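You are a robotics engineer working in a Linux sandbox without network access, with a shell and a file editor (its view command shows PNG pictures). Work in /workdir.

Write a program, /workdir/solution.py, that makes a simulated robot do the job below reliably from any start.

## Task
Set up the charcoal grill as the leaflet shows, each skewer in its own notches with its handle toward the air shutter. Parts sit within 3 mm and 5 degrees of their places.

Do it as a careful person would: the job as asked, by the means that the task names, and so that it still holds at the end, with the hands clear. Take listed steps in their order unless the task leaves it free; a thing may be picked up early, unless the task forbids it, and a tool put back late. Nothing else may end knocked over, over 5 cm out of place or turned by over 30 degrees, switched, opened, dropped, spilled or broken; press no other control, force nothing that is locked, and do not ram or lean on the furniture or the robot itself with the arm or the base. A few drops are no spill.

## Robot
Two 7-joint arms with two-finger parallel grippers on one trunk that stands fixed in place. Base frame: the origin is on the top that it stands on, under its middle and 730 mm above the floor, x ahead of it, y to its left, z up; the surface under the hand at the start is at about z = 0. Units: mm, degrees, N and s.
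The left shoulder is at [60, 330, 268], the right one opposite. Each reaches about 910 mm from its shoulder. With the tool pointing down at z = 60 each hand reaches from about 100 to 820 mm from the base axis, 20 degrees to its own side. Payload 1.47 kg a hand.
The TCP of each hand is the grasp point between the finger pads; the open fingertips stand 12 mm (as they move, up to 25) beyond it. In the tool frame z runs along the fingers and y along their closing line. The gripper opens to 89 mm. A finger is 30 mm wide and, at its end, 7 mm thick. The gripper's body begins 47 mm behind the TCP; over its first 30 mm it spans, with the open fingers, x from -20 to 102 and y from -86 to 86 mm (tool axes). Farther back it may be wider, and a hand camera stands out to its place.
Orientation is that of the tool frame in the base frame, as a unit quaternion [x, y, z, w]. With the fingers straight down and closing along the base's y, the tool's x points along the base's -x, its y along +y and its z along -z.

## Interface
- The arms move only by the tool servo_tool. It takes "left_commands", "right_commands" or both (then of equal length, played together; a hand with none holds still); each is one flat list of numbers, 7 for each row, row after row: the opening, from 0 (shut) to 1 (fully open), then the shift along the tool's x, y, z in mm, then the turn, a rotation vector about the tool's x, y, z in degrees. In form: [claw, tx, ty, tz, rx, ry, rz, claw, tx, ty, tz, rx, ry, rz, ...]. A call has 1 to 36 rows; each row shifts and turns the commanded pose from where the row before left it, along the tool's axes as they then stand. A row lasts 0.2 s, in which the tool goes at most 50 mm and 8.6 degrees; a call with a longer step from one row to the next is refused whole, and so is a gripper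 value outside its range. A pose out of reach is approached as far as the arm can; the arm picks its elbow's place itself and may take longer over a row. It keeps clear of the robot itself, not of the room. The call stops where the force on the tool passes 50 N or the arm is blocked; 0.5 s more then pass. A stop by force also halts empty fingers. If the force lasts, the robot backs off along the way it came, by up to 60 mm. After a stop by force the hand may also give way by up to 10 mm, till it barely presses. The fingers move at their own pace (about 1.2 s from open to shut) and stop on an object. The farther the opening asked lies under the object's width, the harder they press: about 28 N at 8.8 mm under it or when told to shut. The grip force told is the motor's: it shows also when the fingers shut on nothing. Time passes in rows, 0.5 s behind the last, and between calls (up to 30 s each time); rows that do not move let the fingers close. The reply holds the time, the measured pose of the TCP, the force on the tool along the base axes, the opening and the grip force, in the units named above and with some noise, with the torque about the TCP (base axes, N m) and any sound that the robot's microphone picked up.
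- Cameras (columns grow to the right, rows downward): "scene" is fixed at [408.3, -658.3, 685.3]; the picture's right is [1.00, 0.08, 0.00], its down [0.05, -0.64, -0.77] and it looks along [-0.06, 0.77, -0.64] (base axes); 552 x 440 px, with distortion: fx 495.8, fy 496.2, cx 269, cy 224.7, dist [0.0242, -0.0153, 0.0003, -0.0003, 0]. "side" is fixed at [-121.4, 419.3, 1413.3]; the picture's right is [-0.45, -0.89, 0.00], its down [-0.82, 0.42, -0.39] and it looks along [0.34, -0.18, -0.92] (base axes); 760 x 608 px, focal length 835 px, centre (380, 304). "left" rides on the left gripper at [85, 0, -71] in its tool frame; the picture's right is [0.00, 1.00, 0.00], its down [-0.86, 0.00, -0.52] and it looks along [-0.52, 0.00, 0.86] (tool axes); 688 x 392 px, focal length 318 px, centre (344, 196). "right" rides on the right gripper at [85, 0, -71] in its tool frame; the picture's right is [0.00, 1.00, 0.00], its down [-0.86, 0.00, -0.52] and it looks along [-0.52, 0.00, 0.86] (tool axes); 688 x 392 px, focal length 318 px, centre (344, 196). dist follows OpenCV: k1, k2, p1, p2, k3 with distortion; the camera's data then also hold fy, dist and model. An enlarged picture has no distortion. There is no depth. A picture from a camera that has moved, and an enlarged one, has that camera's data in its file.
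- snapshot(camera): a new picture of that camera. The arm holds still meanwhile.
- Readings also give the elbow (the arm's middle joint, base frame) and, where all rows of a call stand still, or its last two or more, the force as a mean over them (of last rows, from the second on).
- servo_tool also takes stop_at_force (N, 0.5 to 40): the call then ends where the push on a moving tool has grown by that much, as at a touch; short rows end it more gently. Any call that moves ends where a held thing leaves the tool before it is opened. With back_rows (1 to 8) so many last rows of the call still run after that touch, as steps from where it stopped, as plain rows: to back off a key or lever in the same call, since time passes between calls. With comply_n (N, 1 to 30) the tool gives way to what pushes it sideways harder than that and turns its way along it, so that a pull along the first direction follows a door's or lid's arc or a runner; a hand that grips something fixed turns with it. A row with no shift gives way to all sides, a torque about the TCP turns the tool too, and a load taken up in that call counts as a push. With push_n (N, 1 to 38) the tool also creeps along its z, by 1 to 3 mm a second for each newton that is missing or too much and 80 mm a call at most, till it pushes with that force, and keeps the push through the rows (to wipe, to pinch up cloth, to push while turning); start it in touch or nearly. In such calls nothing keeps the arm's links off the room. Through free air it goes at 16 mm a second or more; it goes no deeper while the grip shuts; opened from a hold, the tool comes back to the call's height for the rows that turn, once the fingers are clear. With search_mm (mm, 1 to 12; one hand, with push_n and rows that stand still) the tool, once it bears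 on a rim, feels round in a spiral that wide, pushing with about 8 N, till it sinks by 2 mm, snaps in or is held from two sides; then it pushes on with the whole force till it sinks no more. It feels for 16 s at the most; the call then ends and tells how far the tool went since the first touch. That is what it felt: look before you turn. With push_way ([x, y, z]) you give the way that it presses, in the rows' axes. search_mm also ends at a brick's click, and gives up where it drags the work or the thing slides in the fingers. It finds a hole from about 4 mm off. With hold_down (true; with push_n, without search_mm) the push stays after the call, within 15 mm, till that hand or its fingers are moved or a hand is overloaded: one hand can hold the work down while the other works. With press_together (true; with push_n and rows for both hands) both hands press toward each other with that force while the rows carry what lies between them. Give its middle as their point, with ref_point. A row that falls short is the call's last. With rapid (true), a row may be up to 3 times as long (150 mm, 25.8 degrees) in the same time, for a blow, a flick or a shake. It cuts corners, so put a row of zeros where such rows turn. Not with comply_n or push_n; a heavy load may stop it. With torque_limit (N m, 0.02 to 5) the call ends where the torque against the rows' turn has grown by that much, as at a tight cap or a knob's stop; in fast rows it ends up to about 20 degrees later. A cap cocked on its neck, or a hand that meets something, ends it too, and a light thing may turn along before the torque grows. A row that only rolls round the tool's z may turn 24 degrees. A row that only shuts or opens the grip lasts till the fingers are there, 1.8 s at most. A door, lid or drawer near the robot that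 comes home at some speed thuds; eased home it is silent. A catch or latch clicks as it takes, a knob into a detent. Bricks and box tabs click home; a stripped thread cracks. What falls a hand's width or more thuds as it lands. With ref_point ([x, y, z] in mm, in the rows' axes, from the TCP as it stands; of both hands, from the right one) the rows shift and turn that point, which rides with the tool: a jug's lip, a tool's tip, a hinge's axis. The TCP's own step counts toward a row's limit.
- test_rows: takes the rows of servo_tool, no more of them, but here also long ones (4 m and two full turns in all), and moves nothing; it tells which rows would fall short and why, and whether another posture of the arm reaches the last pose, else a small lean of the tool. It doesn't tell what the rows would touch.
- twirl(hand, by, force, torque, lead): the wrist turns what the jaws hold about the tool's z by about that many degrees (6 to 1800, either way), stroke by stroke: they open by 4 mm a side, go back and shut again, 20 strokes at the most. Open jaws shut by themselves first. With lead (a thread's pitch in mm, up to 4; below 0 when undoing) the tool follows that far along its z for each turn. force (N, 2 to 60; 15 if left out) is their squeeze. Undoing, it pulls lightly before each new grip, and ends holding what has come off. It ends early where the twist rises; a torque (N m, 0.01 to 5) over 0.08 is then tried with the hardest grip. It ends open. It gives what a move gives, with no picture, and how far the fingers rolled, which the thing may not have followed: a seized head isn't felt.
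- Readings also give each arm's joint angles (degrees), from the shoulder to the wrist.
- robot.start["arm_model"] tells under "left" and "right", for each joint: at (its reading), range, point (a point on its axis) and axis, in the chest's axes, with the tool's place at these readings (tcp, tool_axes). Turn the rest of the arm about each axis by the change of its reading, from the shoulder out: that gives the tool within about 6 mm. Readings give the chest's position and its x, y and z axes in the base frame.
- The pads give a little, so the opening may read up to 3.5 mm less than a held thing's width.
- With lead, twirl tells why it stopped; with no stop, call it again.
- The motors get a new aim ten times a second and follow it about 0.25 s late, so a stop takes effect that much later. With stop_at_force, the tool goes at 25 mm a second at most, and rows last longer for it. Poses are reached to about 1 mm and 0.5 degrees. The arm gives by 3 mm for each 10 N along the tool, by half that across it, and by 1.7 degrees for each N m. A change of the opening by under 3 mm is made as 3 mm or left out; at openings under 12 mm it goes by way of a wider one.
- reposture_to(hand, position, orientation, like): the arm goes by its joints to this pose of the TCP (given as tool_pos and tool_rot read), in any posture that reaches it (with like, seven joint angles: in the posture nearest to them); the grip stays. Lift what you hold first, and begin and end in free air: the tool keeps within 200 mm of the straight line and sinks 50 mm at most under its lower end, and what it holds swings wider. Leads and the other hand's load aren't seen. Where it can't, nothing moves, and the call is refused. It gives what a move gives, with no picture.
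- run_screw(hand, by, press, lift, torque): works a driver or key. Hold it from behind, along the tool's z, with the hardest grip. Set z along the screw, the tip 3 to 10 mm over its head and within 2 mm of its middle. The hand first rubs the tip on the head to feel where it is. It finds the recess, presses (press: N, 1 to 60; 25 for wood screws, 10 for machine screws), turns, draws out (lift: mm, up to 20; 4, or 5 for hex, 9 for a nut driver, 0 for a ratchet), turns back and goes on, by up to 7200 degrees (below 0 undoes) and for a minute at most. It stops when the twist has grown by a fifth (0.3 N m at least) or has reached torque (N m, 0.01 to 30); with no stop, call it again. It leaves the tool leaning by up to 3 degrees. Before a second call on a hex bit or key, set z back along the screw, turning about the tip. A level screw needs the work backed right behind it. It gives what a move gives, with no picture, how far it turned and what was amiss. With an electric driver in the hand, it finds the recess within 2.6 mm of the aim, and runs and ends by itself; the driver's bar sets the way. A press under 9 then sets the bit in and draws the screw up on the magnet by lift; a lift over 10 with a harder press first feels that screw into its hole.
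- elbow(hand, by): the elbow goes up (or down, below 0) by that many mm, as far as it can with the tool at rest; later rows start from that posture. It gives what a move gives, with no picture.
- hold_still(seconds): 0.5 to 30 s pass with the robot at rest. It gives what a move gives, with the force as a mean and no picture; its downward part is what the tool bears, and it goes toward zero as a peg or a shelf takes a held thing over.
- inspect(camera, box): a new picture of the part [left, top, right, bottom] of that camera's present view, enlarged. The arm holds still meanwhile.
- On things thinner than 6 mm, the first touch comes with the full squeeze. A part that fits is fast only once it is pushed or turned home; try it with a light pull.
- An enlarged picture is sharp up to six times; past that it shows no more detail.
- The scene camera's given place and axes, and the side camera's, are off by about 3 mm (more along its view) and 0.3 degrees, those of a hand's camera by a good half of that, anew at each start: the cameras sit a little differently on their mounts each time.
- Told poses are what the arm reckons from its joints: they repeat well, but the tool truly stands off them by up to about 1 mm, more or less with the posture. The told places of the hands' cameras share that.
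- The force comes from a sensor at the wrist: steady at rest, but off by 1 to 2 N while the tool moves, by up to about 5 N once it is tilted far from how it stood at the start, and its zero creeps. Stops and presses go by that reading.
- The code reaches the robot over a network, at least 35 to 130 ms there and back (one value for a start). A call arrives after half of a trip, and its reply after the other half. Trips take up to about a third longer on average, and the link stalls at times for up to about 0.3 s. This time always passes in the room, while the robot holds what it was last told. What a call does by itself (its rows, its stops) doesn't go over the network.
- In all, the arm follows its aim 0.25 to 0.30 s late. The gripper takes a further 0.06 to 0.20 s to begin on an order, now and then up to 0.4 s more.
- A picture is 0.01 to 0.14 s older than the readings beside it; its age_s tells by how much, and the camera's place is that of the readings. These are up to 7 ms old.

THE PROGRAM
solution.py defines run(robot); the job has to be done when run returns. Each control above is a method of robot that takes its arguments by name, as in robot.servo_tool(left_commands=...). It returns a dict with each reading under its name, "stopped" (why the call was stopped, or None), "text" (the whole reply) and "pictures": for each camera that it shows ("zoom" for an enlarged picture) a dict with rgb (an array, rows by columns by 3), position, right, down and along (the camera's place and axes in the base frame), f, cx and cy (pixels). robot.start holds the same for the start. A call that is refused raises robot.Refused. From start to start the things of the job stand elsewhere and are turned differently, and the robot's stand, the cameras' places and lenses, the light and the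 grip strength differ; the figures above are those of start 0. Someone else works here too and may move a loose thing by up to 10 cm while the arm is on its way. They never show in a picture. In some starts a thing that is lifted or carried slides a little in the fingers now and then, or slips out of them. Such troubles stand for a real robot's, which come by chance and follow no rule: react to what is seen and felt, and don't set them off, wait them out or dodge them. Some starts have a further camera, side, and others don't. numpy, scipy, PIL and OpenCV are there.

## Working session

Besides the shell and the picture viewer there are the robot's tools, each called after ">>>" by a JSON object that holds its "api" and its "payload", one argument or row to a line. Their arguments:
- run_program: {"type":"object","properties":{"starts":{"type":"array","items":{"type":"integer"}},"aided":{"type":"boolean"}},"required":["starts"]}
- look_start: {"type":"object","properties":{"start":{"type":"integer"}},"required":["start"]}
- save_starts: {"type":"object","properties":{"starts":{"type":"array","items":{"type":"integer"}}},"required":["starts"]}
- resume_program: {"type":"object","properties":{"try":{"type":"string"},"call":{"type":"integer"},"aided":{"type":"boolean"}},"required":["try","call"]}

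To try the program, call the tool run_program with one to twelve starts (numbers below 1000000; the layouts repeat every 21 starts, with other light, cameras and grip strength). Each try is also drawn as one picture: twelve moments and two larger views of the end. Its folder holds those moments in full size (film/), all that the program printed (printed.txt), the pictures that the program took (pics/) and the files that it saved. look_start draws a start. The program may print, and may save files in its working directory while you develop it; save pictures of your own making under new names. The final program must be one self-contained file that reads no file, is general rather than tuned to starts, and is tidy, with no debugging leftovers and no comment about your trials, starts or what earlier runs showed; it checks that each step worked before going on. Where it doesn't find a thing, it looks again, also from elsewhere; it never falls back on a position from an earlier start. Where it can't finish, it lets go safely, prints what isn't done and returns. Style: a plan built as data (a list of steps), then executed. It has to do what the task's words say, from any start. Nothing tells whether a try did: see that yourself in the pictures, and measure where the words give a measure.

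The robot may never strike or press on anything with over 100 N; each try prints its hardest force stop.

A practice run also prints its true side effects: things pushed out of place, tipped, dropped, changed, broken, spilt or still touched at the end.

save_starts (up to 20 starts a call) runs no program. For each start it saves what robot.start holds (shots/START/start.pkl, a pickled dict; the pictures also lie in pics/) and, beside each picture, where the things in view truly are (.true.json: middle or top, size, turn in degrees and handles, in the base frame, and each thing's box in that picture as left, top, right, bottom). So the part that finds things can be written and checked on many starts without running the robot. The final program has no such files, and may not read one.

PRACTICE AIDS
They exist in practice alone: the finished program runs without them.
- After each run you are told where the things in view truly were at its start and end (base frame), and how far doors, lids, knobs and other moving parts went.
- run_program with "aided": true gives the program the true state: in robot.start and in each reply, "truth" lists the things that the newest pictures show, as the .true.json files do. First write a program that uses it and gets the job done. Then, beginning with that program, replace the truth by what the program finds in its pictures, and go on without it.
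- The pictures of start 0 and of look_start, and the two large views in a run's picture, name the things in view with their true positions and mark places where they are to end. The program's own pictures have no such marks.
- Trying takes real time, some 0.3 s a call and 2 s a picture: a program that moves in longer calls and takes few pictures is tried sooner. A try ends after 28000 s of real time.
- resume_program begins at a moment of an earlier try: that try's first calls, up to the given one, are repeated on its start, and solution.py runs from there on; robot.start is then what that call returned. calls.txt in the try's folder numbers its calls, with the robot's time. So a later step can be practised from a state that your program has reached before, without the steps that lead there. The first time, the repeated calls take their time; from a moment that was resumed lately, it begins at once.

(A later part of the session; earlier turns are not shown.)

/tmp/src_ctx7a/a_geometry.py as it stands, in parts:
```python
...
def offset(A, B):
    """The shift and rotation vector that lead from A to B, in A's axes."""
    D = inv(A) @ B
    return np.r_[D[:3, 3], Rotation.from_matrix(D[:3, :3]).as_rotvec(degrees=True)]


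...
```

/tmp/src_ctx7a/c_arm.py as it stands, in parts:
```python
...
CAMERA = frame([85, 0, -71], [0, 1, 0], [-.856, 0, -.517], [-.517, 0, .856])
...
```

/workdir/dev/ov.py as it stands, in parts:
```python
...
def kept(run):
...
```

```bash
cd /workdir; cat src/d_search.py
```

```text
# ---------------------------------------------------------------- searching

SURE = 0.14         # a fit with less sureness than this is not trusted
FAINT = 0.07        # with less than this, a thing is not where it was expected
NEAREST_WALL = 660  # until the wall behind the table has been seen, it is taken to be this near


def ranked(options):
    """Options that begin with their score, the best first."""
    return sorted(options, key=lambda option: -option[0])


class Chart:
    """What some pictures show of a region besides the known things, as maps from above at any height."""

    CELL, WAYS = 4, 12

    def __init__(self, pictures, low, high, known=()):
        self.pictures, self.known, self.low = pictures, known, np.array(low, float)
        xs, ys = (np.arange(a, b, self.CELL) for a, b in zip(low, high))
        self.grid = np.stack(np.meshgrid(xs, ys, [0.0], indexing='ij'), -1)[:, :, 0]
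        self.seen, self.maps = {}, {}

    def weights(self, z):
        """How much each picture counts in each cell at this height."""
        if z not in self.seen:
            coarse = self.grid[1::3, 1::3] + z * Z
            screens = solids(thing for thing in self.known if thing.kind.tall)
            self.seen[z] = [p.sees(coarse.reshape(-1, 3), screens).reshape(coarse.shape[:2]) for p in self.pictures]
        seen = np.array([cv2.resize(np.float32(s), self.grid.shape[1::-1]) for s in self.seen[z]])
        return zip(self.pictures, seen / (seen.sum(0) + 0.4))

    @cached_property
    def strange_edges(self):
        """For each picture, the edge pixels that belong to none of the known things."""
        strange = {}
        for picture in self.pictures:
            free = picture.without(self.known).novelty.T[tuple(picture.edge_pixels[0].T)] > 0.4
            strange[picture] = [values[free] for values in picture.edge_pixels]
        return strange

    def edges(self, z):
        """For each direction, the map of the edges that run that way."""
        if z not in self.maps:
            total = 0
            for picture, weight in self.weights(z):
                pixels, tangents, strengths = self.strange_edges[picture]
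                points = picture.on_level(pixels, z)
                ways = picture.on_level(pixels + tangents, z) - points
                ways = np.rint(np.arctan2(ways[:, 1], ways[:, 0]) / np.pi * self.WAYS).astype(int) % self.WAYS
                cells = np.rint((points - self.low) / self.CELL).astype(int)
                inside = (cells >= 0).all(1) & (cells < weight.shape).all(1)
                layer = np.zeros((*weight.shape, self.WAYS), np.float32)
                np.maximum.at(layer, (*cells[inside].T, ways[inside]), strengths[inside])
                layer = np.maximum(layer, 0.7 * np.maximum(np.roll(layer, 1, 2), np.roll(layer, -1, 2)))
                total = total + weight[..., None] * np.maximum(layer, 0.7 * cv2.dilate(layer, None))
            self.maps[z] = np.moveaxis(total - 0.5 * cv2.blur(total, (9, 9)), 2, 0).copy()
        return self.maps[z]

    def colour(self, z, index):
        """The map of a colour of the palette."""
        if (z, index) not in self.maps:
            self.maps[z, index] = sum(weight * picture.shows(self.grid + z * Z, index) for picture, weight in self.weights(z))
        return self.maps[z, index]

    def way(self, heading):
        return round(heading / 180 * self.WAYS) % self.WAYS

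    def total(self, marks, yaw):
        """With a thing's origin in each cell and at this yaw, the mean of the maps under its marks."""
        rows, columns = self.grid.shape[:2]
        total, turn = np.zeros((rows, columns), np.float32), pose(z=yaw)[:2, :2] / self.CELL
        for point, way, colour in marks:
            i, j = np.rint(turn @ point[:2]).astype(int)
            z = 6 * round(point[2] / 6)
            if abs(i) < rows and abs(j) < columns:
                layer = self.colour(z, colour) if way is None else self.edges(z)[self.way(way + yaw)]
                total[max(-i, 0):rows + min(-i, 0), max(-j, 0):columns + min(-j, 0)] += (
                    layer[max(i, 0):rows + min(i, 0), max(j, 0):columns + min(j, 0)])
        return total / max(len(marks), 1)

    def gaps(self, z, obstacles):
        """How far each cell at this height is from the obstacles."""
        coarse = self.grid[1::3, 1::3] + z * Z
        gaps = clearance(obstacles, coarse.reshape(-1, 1, 3), enough=100.0).reshape(coarse.shape[:2])
        return cv2.resize(gaps, self.grid.shape[1::-1])

    def scores(self, marks, yaw):
        """With a thing's origin in each cell and at this yaw, how well its edges and colours show."""
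        edges, faces, beside = (self.total(some, yaw) for some in marks)
        return edges * np.sqrt(cv2.dilate(np.maximum(faces - 0.5 * beside, 0), None) + 0.02)

    def ground(self, i, j, yaw):
        return pose(self.grid[i, j], z=yaw)

    def candidates(self, kind, rest, allowed=True):
        """The best few ground poses in the allowed cells for a thing lying as rest, each with its score."""
        marks = top_view(kind.shape, rest)
        size = max(norm(point[:2]) for point, *_ in marks[0])
        period = 180 if len(kind.twins) > 1 and np.allclose(rest[:3, :3], np.eye(3)) else 360
        peaks, found = [], []
        for yaw in np.linspace(0, period, int(period * np.clip(size / 400, 1 / 6, 1 / 2.5)), endpoint=False):
            score = self.scores(marks, yaw) * allowed
            for _ in range(4):
                i, j = np.unravel_index(score.argmax(), score.shape)
                peaks.append((score[i, j], self.ground(i, j, yaw), yaw))
                score[max(i - 5, 0):i + 6, max(j - 5, 0):j + 6] = -1
        for score, T, yaw in ranked(peaks):
            if len(found) < 8 and all(norm((T - U)[:3, 3]) > 22 or 30 < (yaw - turn) % period < period - 30 for _, U, turn in found):
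                found.append((score, T, yaw))
        return [(score, T) for score, T, _ in found if score > 0]


class Heap(Chart):
    """A chart for a thing that has fallen onto the known things, and lies as it would settle on them."""

    def __init__(self, pictures, low, high, known, kind):
        super().__init__(pictures, low, high, known)
        self.margin = int(2 * kind.radius / self.CELL)
        heights = np.zeros(np.add(self.grid.shape[:2], 2 * self.margin), np.int16)
        for thing in known:
            points = apply(thing.pose, surface_points(thing.kind.shape.boxes, self.CELL))
            cells = np.rint((points[:, :2] - self.low) / self.CELL).astype(int) + self.margin
            inside = (cells >= 0).all(1) & (cells < heights.shape).all(1)
            np.maximum.at(heights, tuple(cells[inside].T), points[inside, 2].astype(np.int16))
        self.kind, self.heights, self.stacks, self.steep = kind, heights, {}, False
        self.under = self.cells = self.planes = None    # the thing's underside; where it is off the table, and its slopes and height there

    def stack(self, way, colour):
        """The maps of a colour, or of the edges that run one way, at all heights."""
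        if (way, colour) not in self.stacks:
            self.stacks[way, colour] = np.array([self.colour(z, colour) if way is None else self.edges(z)[way] for z in range(0, 180, 6)])
        return self.stacks[way, colour]

    def total(self, marks, yaw):
        total, turn = np.zeros(self.grid.shape[:2], np.float32), pose(z=yaw)[:2, :2] / self.CELL
        found, planes = np.zeros(len(self.cells[0]), np.float32), self.planes[self.cells]
        for point, way, colour in marks:
            stack = self.stack(None if way is None else self.way(way + yaw), colour)
            levels = np.rint((planes @ [*point[:2], 1] + point[2]) / 6).astype(int)
            cells = np.add(self.cells, np.rint(turn @ point[:2]).astype(int)[:, None])
            found += stack.take(np.ravel_multi_index((levels, *cells), stack.shape, 'clip'))
        total[self.cells] = found / max(len(marks), 1)
        return total

    def settled(self, below):
        """The cells in which the thing lies on something, with its slopes and height there."""
        cells = np.nonzero((below.max(0) > 5) & (below.max(0) < 150))
        below = below[(slice(None), *cells)]
        slopes = np.array(list(itertools.product(*[np.arange(-int(reach / 15), int(reach / 15) + 1) * 8 / reach
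                                                   for reach in np.abs(self.under[:, :2]).max(0)])))
        lifts = np.array([(below - (self.under @ [*slope, 1]).astype(np.int16)[:, None]).max(0) for slope in slopes])
        best = (lifts + 10 * norm(slopes, axis=1)[:, None]).argmin(0)
        return cells, np.c_[slopes[best], lifts[best, np.arange(len(best))]]

    def propped(self, below):
        """Likewise for a thing that stands on its lowest edge, against something higher."""
        feet = below[self.under[:, 2] < self.under[:, 2].min() + 6].min(0)
        cells = np.nonzero((feet < 120) & (cv2.dilate(below.max(0), np.ones((5, 5))) > feet + 12))
        return cells, np.outer(feet[cells], Z)

    def scores(self, marks, yaw):
        rows, columns = self.grid.shape[:2]
        corners = np.rint(self.under[:, :2] @ pose(z=-yaw)[:2, :2] / self.CELL).astype(int) + self.margin
        below = np.array([self.heights[i:i + rows, j:j + columns] for i, j in corners])
        self.cells, planes = self.propped(below) if self.steep else self.settled(below)
        self.planes = np.zeros((rows, columns, 3))
        self.planes[self.cells] = planes
        return super().scores(marks, yaw)

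    def ground(self, i, j, yaw):
        along, across, lift = self.planes[i, j]
        return pose(self.grid[i, j] + lift * Z, math.degrees(math.atan(across)), -math.degrees(math.atan(along)), yaw)

    def likeliest(self, rests):
        """The best few ways for the thing to lie as one of the rests, each as score, ground pose and rest."""
        options = []
        for rest in rests:
            points = apply(rest, surface_points(self.kind.shape.cores, 3))
            points = points[np.argsort(points[:, 2])] - points[:, 2].min() * Z
            spacing = math.sqrt(np.ptp(points[:, :2], axis=0).prod() / 70)
            self.under = points[np.unique(points[:, :2] // spacing, axis=0, return_index=True)[1]]
            self.steep = self.kind.tilt(rest) > 30
            options += [(score, ground, rest) for score, ground in self.candidates(self.kind, rest)]
        return ranked(options)[:8]


def top_view(shape, T):
    """What to look for from above, as (point, heading, colour): the edges, the faces, and spots just beside the shape."""
    def some(rows, count):
        return np.random.default_rng(0).permutation(np.flatnonzero(rows))[:count]

    eye = apply(inv(T), T[:3, 3] + 2000 * Z)
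    points, sides, shows = shape.outline(eye)
    points, sides, ways = apply(T, points), sides @ T[:3, :3].T, shape.edges[:, 3:6] @ T[:3, :3].T
    shows &= np.abs(ways[:, 2]) < 0.6
    beside = points + 7 * sides
    outside = shows & ~hidden_by(shape.boxes, apply(inv(T), beside - 300 * Z), eye, 3)
    colour = np.bincount(shape.face_colours).argmax()
    return ([(points[i], heading(ways[i]), None) for i in some(shows, 50)],
            [(apply(T, shape.faces[i]), None, shape.face_colours[i]) for i in some(shape.facing(eye), 25)],
            [(beside[i], None, colour) for i in some(outside, 15)])


def has_room(kind, T, others, slack=4):
    """Whether a thing can lie like that: on something, not inside anything, and not in the place of one of its kind."""
    points = apply(T, kind.shape.faces)[None]
    bearers, alike = (solids(filter(test, others)) for test in (lambda o: o.kind is not LEAFLET, lambda o: o.kind is kind))
    return (clearance([TABLE], points)[0] > -4 and clearance(solids(others), points)[0] > -slack
            and clearance([TABLE, *bearers], points)[0] < 13
            and clearance(alike, points.mean(1, keepdims=True))[0] > 5 and clearance(alike, points)[0] > -2)


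def measure(shape, T, pictures, spread, others, about=None):
    """Fits a thing's shape to the pictures. Returns its pose, how sure that is and how much of it shows (both 0 to 1)."""
    T, strength, count = fit(shape, T, pictures, spread, solids(others), about)
    tint, share = colour_match(shape, T, pictures, solids(others))
    if DEBUG: DEBUG.append((strength, count, tint, share, T))  #D
    return T, strength * count / (count + 15) * math.sqrt(tint), share


def wobble(kind, rest, T, props):
    """How far a thing at T that lies about as rest may be tilted about x and y, degrees. It is more if one of the props is near."""
    propped = clearance(solids(props), apply(T, kind.shape.points)[None])[0] < 8
    loose = np.degrees(3 / np.abs(apply(rest, kind.shape.points)[:, 1::-1]).max(0))
    return np.where([propped, propped and not kind.round], np.maximum(loose, kind.wobble), kind.wobble)


def find(kind, pictures, low, high, others, supports=(), fallen=False):
    """The poses in a region in which a thing fits the pictures, each after its sureness; the best first.

    It lies on the table or on a support; if it has fallen, on any side and on anything, or it leans on something."""
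    def possible(options):
        return [option for option in ranked(options) if has_room(kind, option[1] @ option[2], others, 8 if fallen else 4)]

    def measured(ground, rest):
        tilts = wobble(kind, rest, ground @ rest, others if fallen else ())
        spread = np.r_[2.5, 2.5, 2.5 if kind.grasps else 0.5, tilts, 1.5] * (1.4 if fallen else 1)
        T, sureness, share = measure(kind.shape, ground @ rest, pictures, spread, others, ground @ pose(apply(rest, kind.shape.middle) * Z))
        return sureness * min(share / 0.6 if fallen else 1, 1), T @ inv(rest), rest

    def refined(options):
        found = [measured(ground, rest) for score, ground, rest in options if score > 0.55 * max(option[0] for option in options)]
        for _, ground, rest in possible(found)[:2 + fallen] + ranked(found)[:2 * fallen]:
            found.append(measured(slid(kind.shape, ground @ rest, pictures, solids(others), 35) @ inv(rest), rest))
        for _, ground, rest in possible(found)[:len(kind.twins) == 1]:
            found.append(measured(ground @ HALF_TURN, rest))
        return [(sureness, ground @ rest) for sureness, ground, rest in possible(found)]

    flat = []
    for level in {0}.union(*(thing.kind.levels for thing in supports)):
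        under = [thing for thing in supports if level in thing.kind.levels]
        chart = Chart(pictures, low, high, [thing for thing in others if thing not in under])
        allowed = (chart.gaps(level + 3, solids(chart.known)) > 0) & (chart.gaps(level, solids(under) or [TABLE]) < 40)
        flat += [(score, raised(ground, level), rest) for rest in kind.rests + kind.spills * fallen if allowed.any()
                 for score, ground in chart.candidates(kind, raised(rest, level), allowed)]
    if not fallen:
        return refined(possible(flat)[:8])
    heap = Heap(pictures, low, high, others, kind)
    found = refined(possible(flat)[:8] + heap.likeliest(kind.sides))
    return found if found and found[0][0] > 1.5 * SURE else ranked(found + refined(heap.likeliest(kind.leans)))


def table_colour(pictures):
    grid = np.stack(np.meshgrid(np.arange(100, 700, 10), np.arange(-400, 520, 10), [0]), -1).reshape(-1, 3)
    return np.median(np.vstack([sample(p.colour, p.pixels(grid[p.sees(grid)])[0][None])[0]
                                for p in pictures]), 0)


def table_ends(pictures):
    """The y of the table's right and left end; it is 1.3 m long."""
    chart = Chart(pictures, (150, -1000), (700, 1100))
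    ys = chart.grid[0, :, 1]
    shown = sum(weight for _, weight in chart.weights(0)).sum(0)
    covered = np.cumsum(np.clip(chart.colour(0, 0).sum(0) - 0.2 * shown - 1, -10, 10))
    lengths = ys - ys[:, None]
    gains = np.where((lengths > 0) & (lengths < 1320), covered - covered[:, None], -np.inf)
    return ys[list(np.unravel_index(gains.argmax(), gains.shape))]


def table_back(pictures, y):
    """The x at which the table ends at the wall behind it, round about this y. None if that does not show."""
    chart = Chart(pictures, (NEAREST_WALL - 30, y - 250), (900, y + 250))
    shown = sum(weight for _, weight in chart.weights(0))
    shares = chart.colour(0, 0) / (shown + 1e-3)
    drops = ((shares[:-6] - shares[6:]) * (np.minimum(shown[:-6], shown[6:]) > 0.5)).sum(1)
    near = drops > 0.8 * drops.max()
    return chart.grid[3 + near.argmax(), 0, 0] + 4 if drops.max() > 7 else None


def camera_mount(pictures):
    """Where a camera sits on its tool, from the open fingers in its pictures."""
    start, views = pose(-CAMERA[:3, 3]), [copy.copy(picture) for picture in pictures]
    for picture in views:
        picture.tool, picture.fingers = start, picture.fingers[:0]
    return inv(fit(finger_shape(), start, views, (1.3, 1.3, 1.3, 0.15, 0.15, 0.15), about=AS_IS)[0]) @ start @ CAMERA
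```

```bash
cd /workdir; cat src/g_scene.py; cat dev/ov.py
```

```text
# ---------------------------------------------------------------- keeping track of the things

STATIONS = ((420, -60, 180), (420, 240, 180), (400, 530, 180), (240, 560, 0), (250, 130, 0))    # x, y to the own side, heading


class Eyes:
    """Finds the things with the hand cameras and keeps their poses up to date."""

    def __init__(self, body):
        self.body, self.things = body, body.things
        self.low = self.high = None     # the corners of the table
        self.random = np.random.default_rng(0)

    def others(self, thing):
        return [other for other in self.things if other.pose is not thing.pose]

    def picture(self, hand):
        self.body.call('hold_still', seconds=0.7)
        picture = Picture(self.body.robot.snapshot(camera=hand.name)['pictures'][hand.name], hand.tool, hand.opening, hand.mount)
        if hand.table_colour is not None:
            picture.balance(hand.table_colour)
        keep(self, hand, picture)  #D
        return picture

    def overview(self, hand):
        """Pictures of the hand's side of the table from high above. The first ones also calibrate its camera."""
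        self.body.park(self.body.other(hand))
        pictures = []
        for x, y, toward in STATIONS:
            spot = np.array([x, y * hand.side, 0.0])
            goals = [view(spot + z * Z + out * X, spot, toward + turn) for z in (520, 470) for out in (0, 70) for turn in (0, 30, -30)]
            if self.body.reach(hand, goals, np.arange(len(goals)) / 2):
                pictures.append(self.picture(hand))
        if hand.table_colour is None:
            hand.table_colour = table_colour(pictures)
            for picture in pictures:
                picture.balance(hand.table_colour)
            hand.mount = camera_mount(pictures)
            for picture in pictures:
                picture.mount = hand.mount
        return pictures

    def measure_table(self, pictures):
        """Finds the table's edges, and with them the walls. The far edge is looked for on the right, clear of the leaflet."""
        right, left = table_ends(pictures)
        spot = np.array([NEAREST_WALL, right + 330, 0])
        for distance in (500, 560, 470):
            pictures = self.look(self.nearest_hand(spot), spot, distance)
            if back := pictures and table_back(pictures, spot[1]):
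                break
        note('table', right, left, back)  #D
        back = back or NEAREST_WALL
        self.low, self.high = np.array([20, right + 10]), np.array([back - 60, left - 10])
        self.body.walls = surroundings(right, left, back)

    def on_table(self, point):
        """Whether a point is over the table and well clear of its ends."""
        return self.low[0] < point[0] and self.low[1] + 40 < point[1] < self.high[1] - 40

    def survey(self, wanted):
        """Finds all the things, given as (name, kind, the kind of thing that it may lie on)."""
        pictures = [picture for hand in self.body.hands for picture in self.overview(hand)]
        self.measure_table(pictures)
        unsure = []
        for name, kind, support in wanted:
            found = find(kind, pictures, self.low, self.high, self.things, [thing for thing in self.things if thing.kind is support])
            sureness, T = found[0] if found else (0, pose((400, 0, -100)))
            self.things.append(Thing(name, kind, T))
            unsure += self.things[-1:] * (sureness < SURE)
            report(self.things[-1], sureness)  #D
        for thing in self.things:
            if thing in unsure:
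                with suppress(Trouble):
                    self.locate(thing)
            if thing.kind is LEAFLET:
                del self.body.keep_off[0]

    def look(self, hand, point, distance, besides=()):
        """Two pictures of a point, from directions unlike each other and those of the pictures besides."""
        self.body.park(self.body.other(hand))
        towards = np.repeat(range(0, 360, 30), 2)
        ways = np.array([(pose(z=toward) @ pose(y=-lean))[:3, 2] for toward, lean in zip(towards, itertools.cycle((15, 35)))])
        goals = [view(point + distance * way, point + 0.12 * distance * pose(z=toward)[:3, 0], toward) for way, toward in zip(ways, towards)]
        tall = [thing for thing in self.things if thing.kind.tall and norm(thing.middle - point) > 1]
        around, weights = point + 45 * np.array([X, -X, Y, -Y, 0 * Z]), (1, 1, 1, 1, 6)
        hidden = np.array([sum(hidden_by(boxes, apply(inv(T), around), apply(inv(T), point + distance * way)) @ weights
                               for T, boxes in solids(tall)) for way in ways], float)
        pictures = []
        for _ in range(2):
            alike = sum(np.maximum(ways @ unit(picture.pose[:3, 3] - point) - 0.75, 0) for picture in [*besides, *pictures])
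            if self.body.reach(hand, goals, hidden + 40 * alike + self.random.uniform(0, 1.5, len(goals))):
                pictures.append(self.picture(hand))
        return pictures

    def shift(self, thing, T):
        """Gives a thing its new pose; what lies in the grill goes with the grill."""
        for other in self.others(thing):
            if thing.kind is GRILL and other.seated:
                other.pose = T @ inv(thing.pose) @ other.pose
        thing.pose = T

    def check(self, thing, pictures, doubt=2.0):
        """Fits a thing about where it is thought to be. Returns its pose, the sureness and how much of it shows."""
        kind = thing.kind
        rest = min(kind.rests + kind.spills, key=lambda rest: norm(rest[2, :3] - thing.pose[2, :3]))
        tilts = wobble(kind, rest, thing.pose, self.others(thing) if thing.fallen and len(pictures) > 1 else ())
        spread = (doubt, doubt, doubt / 2 if kind.grasps else 0.6, *tilts, doubt / 2)
        return measure(kind.shape, thing.pose, pictures, spread, self.others(thing), thing.pose @ inv(rest) @ pose(rest[2, 3] * Z))

    def aligned(self, pictures, thing):
        """The pictures rid of the arm's small errors, so that each shows the thing just where it is thought to be."""
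        pictures = [copy.copy(picture) for picture in pictures]
        for picture in pictures:
            T, sureness, _ = measure(thing.kind.shape, thing.pose, [picture], (2, 2, 2, 0.4, 0.4, 0.4), self.others(thing), pose(thing.middle))
            if sureness > FAINT:
                picture.tool = thing.pose @ inv(T) @ picture.tool
        return pictures

    def sightings(self, thing, pictures, within):
        """Where the pictures may show a thing, up to so far from where it was, each pose after its sureness; the best first.

        A fallen thing is not readily believed to lie along the edges of others or to stand tilted, and never to lie in the wall."""
        kind, others, reach = thing.kind, self.others(thing), within + thing.kind.radius
        middle = thing.middle[:2]
        low, high = np.maximum(middle - reach, self.low), np.clip(self.high, middle + 60, middle + reach)
        if thing.fallen:
            pictures = [picture.without(others) for picture in pictures]
        options = [self.check(thing, pictures)[1::-1]] if pictures else [(0, thing.pose)]
        if pictures and (high - low > 20).all():
            options += find(kind, pictures, low, high, others, others if kind.grasps else (), thing.fallen)
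        return ranked((sureness * np.interp(kind.tilt(T), (15, 45), (1, 0.6)) * (apply(T, kind.shape.middle)[0] < self.high[0] + 56), T)
                      for sureness, T in options)

    def seek(self, thing, pictures, within, least):
        """How surely the pictures show a thing at best, and where. If that is sure enough, the thing is given this pose."""
        sureness, T = self.sightings(thing, pictures, within)[0]
        if sureness > least:
            self.shift(thing, T)
        report(replace(thing, pose=T), sureness)  #D
        return sureness, T

    def review(self, pictures):
        """Checks the things that the pictures show well, and finds again those that have been moved."""
        for thing in self.things:
            near = [picture for picture in pictures if picture.overlooks(thing.middle)]
            if near and not thing.seated and not self.body.holder(thing):
                T, sureness, share = self.check(thing, near)
                if share > 0.6 and sureness > SURE:
                    self.shift(thing, T)
                elif share > 0.6 and sureness < 1.3 * FAINT:
                    self.seek(thing, near, 110, max(SURE, 2 * sureness))

    def nearest_hand(self, point):
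        free = [hand for hand in self.body.hands if not hand.load]
        return min(free, key=lambda hand: abs(norm(point[:2] - hand.arm.shoulder[:2]) - 380))

    def locate(self, thing, enough=SURE):
        """Looks at a thing from near by. Until that is sure enough, it looks at the likely spots round about,
        all over the table, and along the wall behind it."""
        last, middle, glimpses, tried = thing.pose, thing.middle, [], []

        def shows():
            pictures = self.look(self.nearest_hand(thing.middle), thing.middle, 290)
            glimpses.append(self.seek(thing, pictures, 40, enough))
            if glimpses[-1][0] > enough:
                self.review(pictures)
            return glimpses[-1][0] > enough

        def shows_among(sightings, count):
            most = len(tried) + count
            for _, T in sightings:
                if len(tried) < most and all(norm(T[:3, 3] - point) > 50 for point in tried):
                    tried.append(T[:3, 3])
                    self.shift(thing, T)
                    if shows():
                        return True
            return False

        def shows_round(point):
            self.shift(thing, pose(point - middle) @ last)
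            sightings = self.sightings(thing, self.look(self.nearest_hand(point), point, 400), 220)
            return shows_among([sighting for sighting in sightings if sighting[0] > FAINT], 2)

        def shows_anywhere():
            pictures = [picture for hand in self.body.hands if not hand.load for picture in self.overview(hand)]
            self.review(pictures)
            return shows_among(self.sightings(thing, pictures, 2000), 3)

        if shows():
            return
        thing.fallen = bool(thing.kind.grasps)
        if shows_round(middle) or shows_anywhere() or shows_round(np.r_[self.high[0] + 15, middle[1:]]):
            return
        sureness, T = ranked(glimpses)[0]
        self.shift(thing, T if sureness > 1.3 * FAINT else last)
        if sureness <= 1.3 * FAINT:
            raise Lost(f'the {thing.name} is not to be seen')
from lib import *
import glob
KIND={n:k for n,k,_ in SCENE}
def kept(run):
    f=open(f'/workdir/runs/{run}/kept.pkl','rb'); out=[]
    while True:
        try: out.append(pickle.load(f))
        except EOFError: break
    files=sorted(x for x in glob.glob(f'/workdir/runs/{run}/pics/*.png') if not x.split('/')[-1].startswith('000'))
    files.sort(key=lambda x:int(x.split('/')[-1].split('_')[0]))
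    for e,x in zip(out,files[max(len(files)-len(out),0):]): e['file']=x
    for e in out:
        if e['table'] is None: e['table'],e['mount']=next(((o['table'],o['mount']) for o in out if o['hand']==e['hand'] and o['table'] is not None),(None,CAMERA))
    return out
def pic(e):
    rgb=cv2.imread(e['file'])[:,:,::-1].copy(); p=Picture(dict(rgb=rgb,f=317.7,cx=344,cy=196),e['tool'],e['opening'],e['mount']); p.rgb=rgb
    if e['table'] is not None: p.balance(e['table'])
    return p
def things(e): return [Thing(n,KIND[n],T,s) for n,T,s in e['things']]
def draw(e,on=True,zoom=1):
    p=pic(e); th=things(e); im=(255*(p.rgb[:,:,::-1]/255.)**.7).astype(np.uint8)
    if zoom!=1: im=cv2.resize(im,None,fx=zoom,fy=zoom,interpolation=cv2.INTER_CUBIC)
    for t in th if on else ():
        tr=Traces(p,t.kind.shape,t.pose,solids(o for o in th if o is not t),2)
        if not len(tr.index): continue
        _,v,w=tr.nearest(.4); P=(tr.pixels+.5)*zoom-.5
        for a,n,vv in zip(P,tr.normals,v):
            tt=n[::-1]*[1,-1]*1.2; cv2.line(im,tuple(((a-tt)*16).astype(int)),tuple(((a+tt)*16).astype(int)),(0,255,0) if vv>.2 else (0,0,255),1,cv2.LINE_AA,4)
    cv2.putText(im,str(e['call']),(3,14),0,.5,(0,0,255),1); return im
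if __name__=='__main__':
    ims=[]
    for a in sys.argv[1:]:
        if '_' in a: K=kept(a)
        else: ims.append(draw(min(K,key=lambda e:abs(e['call']-int(a.rstrip('n')))),not a.endswith('n')))
    mont(ims,'v/a.png',2)
```

```bash
cd /workdir; dev/py dev/ov.py 056_start139 779 809 819 832 871 875 && grep -n "" runs/056_start139/log.txt | tail -40 | cut -c1-220
```

```text
239:[758 1296s]   still air shutter into its guides [ 0.27 -1.33  0.21  0.59  0.12  0.06] 0.13 True
240:[758 1296s]   still grate onto the ledges [ 0.09 -1.43 -0.48  1.14 -0.07 -0.08] 0.05 True
241:[758 1296s]   still first charcoal stick onto the grate [-0.02 -0.51  0.18  0.08  0.02  0.16] 0.12 True
242:[758 1296s]   still second charcoal stick onto the grate [-0.04  0.69  0.13 -0.03 -0.09  0.59] 0.22 True
243:[758 1296s]   still back rail into its brackets [ 0.59 -0.27  0.4  -0.06  0.08 -0.04] 0.23 True
244:[758 1296s]   still front rail into its brackets [-0.42  0.4   0.73 -0.47  0.11 -0.07] 0.19 True
245:[758 1296s]   still chicken skewer into the left notches [-0.17 -0.99  0.4   0.08  0.12 -0.11] 0.29 True
246:[772 1341s] seen meatball skewer [138.    9.   20.3] 110.6 up [-0.  0.  1.] 0.23
247:[772 1341s] choose meatball skewer right 5 0 cost 0.1 pick [0.1 0.1] put [0. 0.]
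248:[775 1348s] from above [ 2.47  0.74  0.27  2.6  -0.    0.04]
249:[779 1356s] before grasp [-1.08  1.77  0.42  1.67  0.   -0.14] 0.21
250:[781 1359s] at grasp [-0.33 -0.36  0.13  0.01 -0.07  0.22] [ 0.7 -1.1  0.2]
251:[787 1366s] squeeze [0.2, 0.1, 0.1, 0.1, 0.1] 25.7
252:[794 1374s] squeeze [0.2, 0.2, 0.3, 0.6, 0.8] 24.8
253:[801 1381s] squeeze [0.9, 1.2, 0.2, 0.5, 0.9] 24.1
254:[807 1388s] squeeze [0.8, 0.6, 0.4, 0.4, 1.1] 24.1
255:[809 1390s] in hand [1.01 1.13 0.17] [-0.33  0.23 -0.07] 0.05 0.05 [ 0.5 -0.9 -0.2]
256:[817 1403s] squeeze [0.7, 1.0, 0.8, 1.1, 0.8] 24.1
257:[819 1404s] in hand [ 0.85  0.58 -0.4 ] [-0.33  0.23 -0.07] 0.05 0.06 [ 0.4 -1.3 -0.1]
258:[819 1404s] grill [-0.72 -3.2   0.81 -0.01  0.01  0.01] 0.16
259:[825 1415s] squeeze [0.6, 1.1, 0.7, 0.9, 1.3] 24.1
260:[831 1421s] squeeze [0.7, 0.6, 0.0, 1.0, 0.6] 24.1
261:[832 1421s] in hand [0.86 0.86 0.02] [-0.33  0.23 -0.07] 0.06 0.07 [ 0.7 -1.1 -0.1]
262:[832 1421s] grill [ 1.13  0.07  1.24 -0.08  0.03  0.03] 0.16
263:[838 1428s] squeeze [0.8, 0.6, 0.7, 1.1, 0.9] 24.1
264:[844 1434s] squeeze [0.7, 0.9, 0.6, 0.8, 0.3] 24.1
265:[850 1440s] squeeze [0.2, 0.6, 0.3, 0.9, 0.9] 24.1
266:[857 1447s] squeeze [0.8, 1.1, 1.0, 0.4, 0.8] 24.1
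267:[857 1447s] entry [ 0.47  0.06 -0.2   0.25 -0.12 -0.34] [ 0.4 -1.1  0. ] [0.19 0.06 0.01]
268:[858 1450s] lowered [-0.25  0.38 -1.23 -0.23 -0.44  0.23] [ 0.4 -1.2  0.3] [0.21 0.06 0.01]
269:[875 1481s] PLACED meatball skewer into the right notches [-0.16 -2.02 -0.62  0.1   0.04  0.2 ] 0.17 True
270:[875 1481s]   still air shutter into its guides [-0.02 -0.99 -0.21  1.16 -0.   -0.07] 0.21 True
271:[875 1481s]   still grate onto the ledges [-0.19 -0.65 -0.44  0.89 -0.18 -0.08] 0.04 True
272:[875 1481s]   still first charcoal stick onto the grate [-0.06 -0.16 -0.22 -0.04  0.02 -0.1 ] 0.07 True
273:[875 1481s]   still second charcoal stick onto the grate [-0.11  0.21 -0.01 -0.08 -0.03  0.06] 0.17 True
274:[875 1481s]   still back rail into its brackets [ 0.88 -0.04 -0.92  0.04 -0.2  -0.23] 0.18 True
275:[875 1481s]   still front rail into its brackets [-0.57 -0.04 -0.56  0.31  0.09 -0.12] 0.23 True
276:[875 1481s]   still chicken skewer into the left notches [-0.35 -0.66 -0.35 -0.01  0.16 -0.04] 0.25 True
277:[875 1481s]   still pepper skewer into the middle notches [ 0.16 -0.3   0.37 -0.09  0.18 -0.35] 0.33 True
278:[875 1481s] cpu 192.02
```

View /workdir/v/a.png

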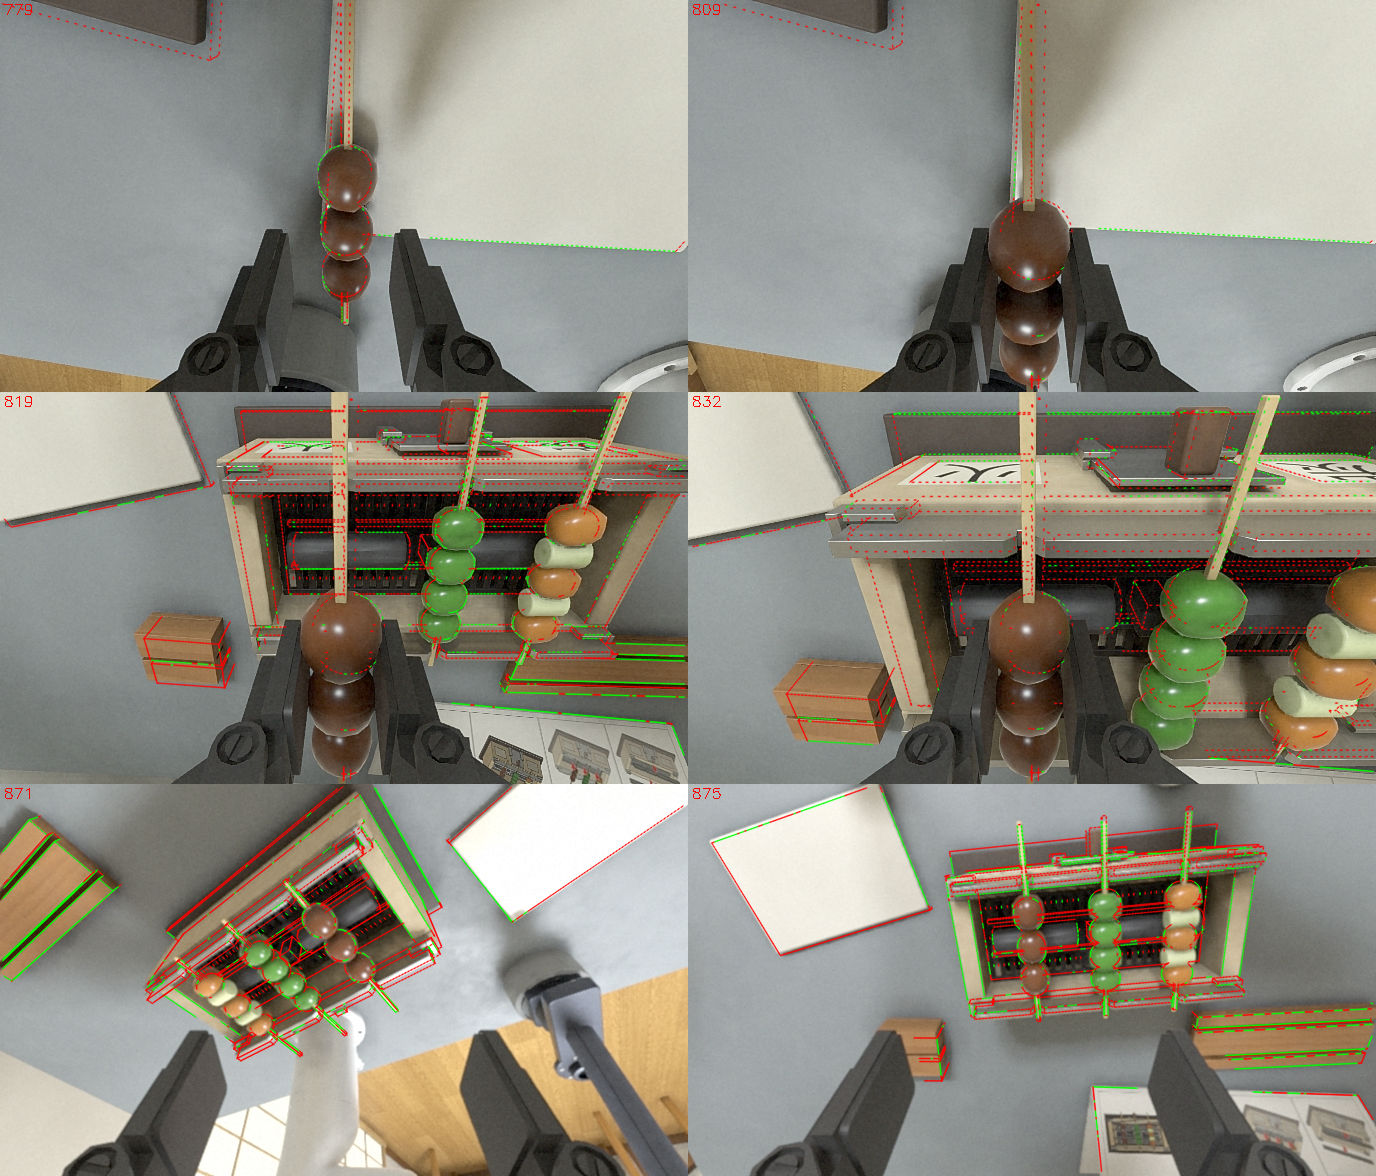

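```bash
cd /workdir; cat > dev/t_mount.py <<'E'
from ov import *
import glob
np.set_printoptions(precision=2,suppress=True,linewidth=200)
for run in sorted(glob.glob('/workdir/runs/05[156]_*')):
    run=run.split('/')[-1]; K=kept(run)
    out=[]
    for h in ('left','right'):
        e=[e for e in K if e['hand']==h][-1]
        out.append(offset(CAMERA,e['mount']))
    print(run,*out)
E
dev/py dev/t_mount.py; grep -n "grill \[" runs/056_start139/log.txt | cut -c1-150; cat src/b_shapes.py | sed -n 1,117p
```

```text
051_start108 [ 0.25  0.79  0.24 -0.01  0.04  0.1 ] [ 0.65  1.63  2.51 -0.01 -0.   -0.05]
051_start109 [-0.54 -0.49 -2.12 -0.01 -0.02 -0.02] [ 0.68 -0.01 -2.76 -0.02 -0.03 -0.15]
051_start110 [ 0.51  0.5   1.24  0.01  0.01 -0.04] [-1.18 -0.04 -2.47 -0.02 -0.04  0.01]
051_start111 [ 0.83 -0.47  1.35  0.03 -0.03 -0.17] [-2.32 -0.53 -0.41  0.02 -0.06  0.04]
051_start113 [ 0.43 -0.32 -0.57 -0.    0.04  0.08] [-2.34 -0.42 -0.62  0.01 -0.07  0.04]
051_start115 [ 0.32  0.   -1.08 -0.01  0.01 -0.03] [-1.35 -1.35 -0.19  0.03  0.    0.13]
051_start116 [-1.59 -1.08  1.83  0.04 -0.03  0.08] [-0.43  0.6  -0.38 -0.01 -0.02 -0.01]
051_start117 [-0.76 -0.59 -4.3  -0.02 -0.01  0.05] [ 0.77  0.04 -0.34 -0.    0.02 -0.05]
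055_start118 [-0.77 -2.53 -2.29  0.03 -0.03  0.01] [ 1.32 -0.77  2.64  0.04  0.02 -0.06]
055_start119 [2.32 0.86 2.54 0.01 0.09 0.03] [0.52 0.   0.44 0.01 0.05 0.11]
055_start120 [-1.19 -0.03  0.04 -0.   -0.02  0.05] [ 0.77  0.03 -0.3  -0.   -0.01 -0.1 ]
055_start121 [ 1.3  -0.81  1.2   0.03  0.04  0.  ] [-0.26  1.19 -1.97 -0.04 -0.02 -0.02]
055_start122 [ 0.68 -0.8  -0.78  0.01  0.02  0.01] [ 0.25 -0.69 -2.04 -0.   -0.03 -0.08]
055_start123 [ 0.28  0.85  0.3  -0.01  0.01  0.01] [ 0.48  1.3  -2.25 -0.05  0.03  0.07]
055_start124 [-1.4   0.62 -1.66 -0.02 -0.02  0.07] [-0.09 -0.03  2.54  0.02  0.    0.01]
055_start125 [ 1.04 -0.59  1.54  0.03  0.02 -0.  ] [-0.64 -0.2  -0.19  0.   -0.    0.05]
056_start126 [ 1.17 -0.33  3.79  0.04  0.04  0.04] [-0.4   0.49 -0.74 -0.01  0.    0.05]
056_start127 [-0.31 -0.16  0.57  0.02 -0.01  0.01] [ 1.1   0.01 -1.61  0.    0.05  0.04]
056_start128 [-0.68  0.1  -1.76 -0.02 -0.04 -0.05] [ 0.58 -0.15 -1.51 -0.01  0.03  0.01]
056_start129 [-0.43 -0.69  0.02  0.02 -0.03 -0.05] [-0.19  1.2  -0.38 -0.03 -0.03 -0.05]
056_start130 [ 0.35  0.27 -0.81 -0.01  0.02  0.05] [ 3.15  1.21  0.33 -0.02  0.08 -0.04]
056_start131 [-0.5   0.18  0.01 -0.   -0.03 -0.07] [ 1.15  1.4   2.04 -0.01  0.03 -0.01]
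056_start132 [ 0.32  1.18  0.1  -0.02  0.02  0.06] [-0.22  0.73 -0.68 -0.02 -0.02 -0.04]
056_start134 [-0.06  0.31  1.72  0.01  0.01  0.01] [ 0.23 -1.35 -0.45  0.03 -0.   -0.02]
056_start136 [-0.57 -0.15 -3.32 -0.03 -0.01  0.04] [ 0.36  1.59  1.7  -0.01 -0.02 -0.11]
056_start137 [-0.73  0.26 -2.01 -0.03 -0.02  0.02] [ 1.32  0.28  0.45  0.    0.   -0.12]
056_start138 [0.06 1.39 4.04 0.02 0.   0.  ] [-1.23  0.92  1.75 -0.01 -0.05 -0.01]
056_start139 [ 0.18  0.94 -1.75 -0.03  0.03  0.05] [-1.38 -1.39  1.63  0.04 -0.05 -0.  ]
2:[56 90s] seen grill [267.6 247.6   0.6] -84.4 up [-0.  0.  1.] 0.22
16:[69 143s] seen grill [267.3 246.4  -0.6] -84.6 up [0. 0. 1.] 0.26
26:[128 255s] seen grill [267.8 246.3  -0.2] -84.5 up [0. 0. 1.] 0.25
31:[158 312s] seen grill [267.2 246.9   0.2] -84.5 up [0. 0. 1.] 0.29
40:[196 380s] grill [ 0.17  2.22  0.08 -0.    0.    0.24] 0.25
42:[199 386s] grill [-0.34 -0.    0.38 -0.03  0.01 -0.08] 0.18
59:[231 435s] seen grill [267.6 246.6   0.3] -84.5 up [-0.  0.  1.] 0.29
61:[241 457s] grill [-0.09  2.07  0.11 -0.02 -0.    0.13] 0.22
63:[244 463s] grill [-0.75 -0.2   0.43 -0.07  0.01  0.1 ] 0.17
88:[295 549s] seen grill [267.4 246.8   0. ] -84.5 up [-0.  0.  1.] 0.27
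97:[332 611s] grill [ 0.81  1.24  0.06 -0.02  0.    0.21] 0.14
99:[335 616s] grill [ 0.23  0.02  0.05 -0.03  0.01 -0.12] 0.15
112:[386 700s] grill [-0.79  1.61 -1.   -0.03 -0.   -0.07] 0.25
114:[389 704s] grill [-0.04 -0.2  -0.35  0.02 -0.   -0.03] 0.15
127:[436 779s] grill [ 0.47 -0.11  0.15  0.01 -0.01 -0.28] 0.28
129:[439 784s] grill [ 0.34 -0.09 -0.12  0.02 -0.02 -0.05] 0.23
143:[488 858s] grill [ 0.77  0.22  0.21  0.   -0.03 -0.12] 0.34
145:[491 863s] grill [-0.15 -0.11  0.1  -0.01 -0.03 -0.04] 0.32
160:[530 922s] grill [ 0.72  0.17  0.33 -0.01 -0.01  0.  ] 0.35
162:[533 927s] grill [ 0.5   0.05  0.35 -0.04 -0.03 -0.02] 0.37
181:[574 988s] grill [-0.06 -0.45 -0.08  0.02  0.01 -0.05] 0.22
183:[577 993s] grill [-0.1   0.13 -0.24 -0.01  0.01  0.03] 0.21
200:[622 1059s] grill [-0.42  0.72 -0.08 -0.    0.    0.01] 0.19
202:[625 1065s] grill [ 0.4  -1.51  0.04  0.01 -0.   -0.4 ] 0.2
233:[743 1272s] grill [ 0.69 -0.63  0.24  0.    0.   -0.27] 0.23
235:[746 1277s] grill [-0.08 -0.17  0.03 -0.    0.01 -0.07] 0.2
258:[819 1404s] grill [-0.72 -3.2   0.81 -0.01  0.01  0.01] 0.16
262:[832 1421s] grill [ 1.13  0.07  1.24 -0.08  0.03  0.03] 0.16


# ---------------------------------------------------------------- shapes

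# Brightness, red over green and green over blue, as logarithms relative to the table: mean and spread.
COLOURS = {
    'table': ((0.0, 0.0, 0.0), (0.5, 0.04, 0.04)),
    'clay': ((-0.2, 0.16, 0.28), (0.9, 0.06, 0.11)),
    'umber': ((-1.2, 0.19, 0.2), (0.6, 0.09, 0.13)),
    'wood': ((-0.25, 0.39, 0.43), (0.6, 0.08, 0.1)),
    'white': ((0.55, 0.06, 0.06), (0.3, 0.05, 0.06)),
    'steel': ((0.0, 0.07, 0.09), (0.8, 0.04, 0.05)),
    'polished': ((0.35, 0.04, 0.04), (0.7, 0.05, 0.08)),
    'iron': ((-1.3, 0.02, -0.01), (0.6, 0.1, 0.1)),
    'coal': ((-0.95, 0.04, 0.0), (0.45, 0.06, 0.07)),
    'rubber': ((-1.0, 0.06, 0.07), (0.5, 0.1, 0.1)),
    'bamboo': ((0.3, 0.15, 0.28), (0.5, 0.07, 0.12)),
    'chicken': ((-0.25, 0.5, 0.66), (0.6, 0.1, 0.16)),
    'leek': ((0.35, 0.0, 0.31), (0.5, 0.06, 0.1)),
    'pepper': ((-0.55, -0.5, 0.86), (0.8, 0.16, 0.3)),
    'meat': ((-0.8, 0.52, 0.39), (0.6, 0.1, 0.13)),
}
PALETTE = np.array(list(COLOURS.values()), np.float32)
STEEL, GLINT = list(COLOURS).index('steel'), np.array([(0.6, 0.01, -0.02), (0.25, 0.03, 0.035)], np.float32)
COAL = list(COLOURS).index('coal')
ROUND = 2.5     # an edge with a larger radius shows only as a silhouette


def likeness(colours, kind):
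    """How well colours match the palette's entry, from 0 to 1. Steel may also glint."""
    def mismatch(entry):
        return (((colours - entry[..., 0, :]) / entry[..., 1, :]) ** 2).sum(-1)

    least = mismatch(PALETTE[kind])
    if np.any(kind == STEEL):
        least = np.where(kind == STEEL, np.minimum(least, mismatch(GLINT)), least)
    return 1 / (1 + least / 4) ** 2


def edge(start, end, normals, radius=0.0, spacing=3.0):
    """Samples along an edge between two faces: centre of its rounding, direction, both normals, radius."""
    length = norm(end - start)
    count = max(1, int(length / spacing)) if length > 2 else 0
    inset = radius * (normals[0] + normals[1]) / (1 + normals[0] @ normals[1])
    rows = np.tile(np.r_[start - inset, unit(end - start), normals[0], normals[1], radius], (count, 1))
    rows[:, :3] += (np.arange(count)[:, None] + 0.5) / max(count, 1) * (end - start)
    return rows


def prism(corners, y, radius=0.0):
    """The edges of a polygon in the x-z plane (corners anticlockwise) drawn out over the range y."""
    corners = np.array([(x, 0, z) for x, z in corners], float)
    ends = np.array([(0, y[0], 0), (0, y[1], 0)], float)
    sides = unit(np.roll(corners, -1, 0) - corners)
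    normals = np.cross((0, 1, 0), sides)
    rows = []
    for i, corner in enumerate(corners):
        if normals[i - 1] @ sides[i] < 0:
            rows.append(edge(corner + ends[0], corner + ends[1], (normals[i - 1], normals[i]), radius))
        for end, way in zip(ends, (-1, 1)):
            rows.append(edge(corner + end, corners[(i + 1) % len(corners)] + end, (normals[i], np.array([0, way, 0])), radius))
    return np.vstack(rows)


def box_edges(b):
    """The edges of a box; a well-rounded one is given by its outline from above."""
    (x0, y0, z0), (x1, y1, z1) = b[:3] - b[3:6], b[:3] + b[3:6]
    if b[6] < ROUND:
        return prism([(x0, z0), (x1, z0), (x1, z1), (x0, z1)], (y0, y1), b[6])
    turns, up = np.radians(np.arange(5, 360, 10)), np.array([0, 0, 1])
    out = np.c_[np.cos(turns), np.sin(turns), 0 * turns]
    return np.c_[b[:3] + np.sign(out) * (b[3:6] - b[6]), np.cross(up, out), unit(0.2 * out + up), unit(0.2 * out - up),
                 np.full(len(out), b[6])]


class Shape:
    """A rigid thing made of pieces: a colour, its boxes and, where those are too coarse, its true edges."""

    def __init__(self, *pieces, bulk=()):
        kinds = [list(COLOURS).index(piece[0]) for piece in pieces]
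        self.boxes = np.array([b for piece in pieces for b in piece[1]] + list(bulk))
        self.cores = self.boxes - 0.43 * self.boxes[:, 6:] * [0, 0, 0, 1, 1, 1, 0]
        self.points = surface_points(self.cores, 12)
        owners = np.repeat(kinds, [len(piece[1]) for piece in pieces])
        inner = self.cores[:len(owners)] - [0, 0, 0, 1.2, 1.2, 1.2, 0]
        faces = surface_points(inner, 2 + np.ptp(self.points, axis=0).max() / 50)
        self.faces, self.middle = np.random.default_rng(0).permutation(faces)[:300], faces.mean(0)
        self.face_colours = owners[np.argmin([distance_to(b[None], self.faces) for b in inner], 0)]
        edges = [np.vstack(given or [self.without_seams(box_edges(b)) for b in solid]) for _, solid, *given in pieces]
        self.edges, self.colours = np.vstack(edges), np.repeat(kinds, [len(e) for e in edges])
        low, size = self.edges[:, :3].min(0), np.ptp(self.edges[:, :3], axis=0) + 1e-6
        flat = ((self.edges[:, :3] - low) / size - 0.5)[:, np.argsort(size)[1:]]
        crosswise = np.abs(self.edges[:, 3 + size.argmax()]) < 0.8
        self.sectors = np.rint(np.arctan2(*flat.T) / np.pi * 4).astype(int) % 8 + 8 * crosswise + 16 * self.colours

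    def without_seams(self, edges):
        """Leaves out the edges that lie inside the thing or where two of its boxes join flush."""
        centres, _, n1, n2, radius = np.split(edges, [3, 6, 9, 12], 1)
        a, b, c = (distance_to(self.boxes, centres + (radius + 0.6) * way) < 0 for way in (n1 - n2, n2 - n1, n1 + n2))
        return edges[(radius[:, 0] > ROUND) | ~((a ^ b) & ~c | a & b)]

    def facing(self, eye):
        """Which of the face samples the eye sees."""
        return ~hidden_by(self.cores, self.faces + 2.5 * unit(eye - self.faces), eye)

    def outline(self, eye):
        """Each edge sample as the eye sees it: its point, the way out of the body, and whether it shows."""
        centres, along, n1, n2, radius = np.split(self.edges, [3, 6, 9, 12], 1)
        sight = eye - centres
        f1, f2 = (sight * n1).sum(1) > 0, (sight * n2).sum(1) > 0
        side = unit(np.cross(along, sight))
        side *= np.sign((side * (n1 + n2)).sum(1, keepdims=True))
        out = np.where((f1 ^ f2)[:, None], side, unit(n1 + n2))
        points = centres + radius * out
        shows = (f1 ^ f2) | f1 & (radius[:, 0] < ROUND)
        shows[shows] = ~hidden_by(self.cores, points[shows] + 0.1 * out[shows], eye)
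        return points, side, shows
```

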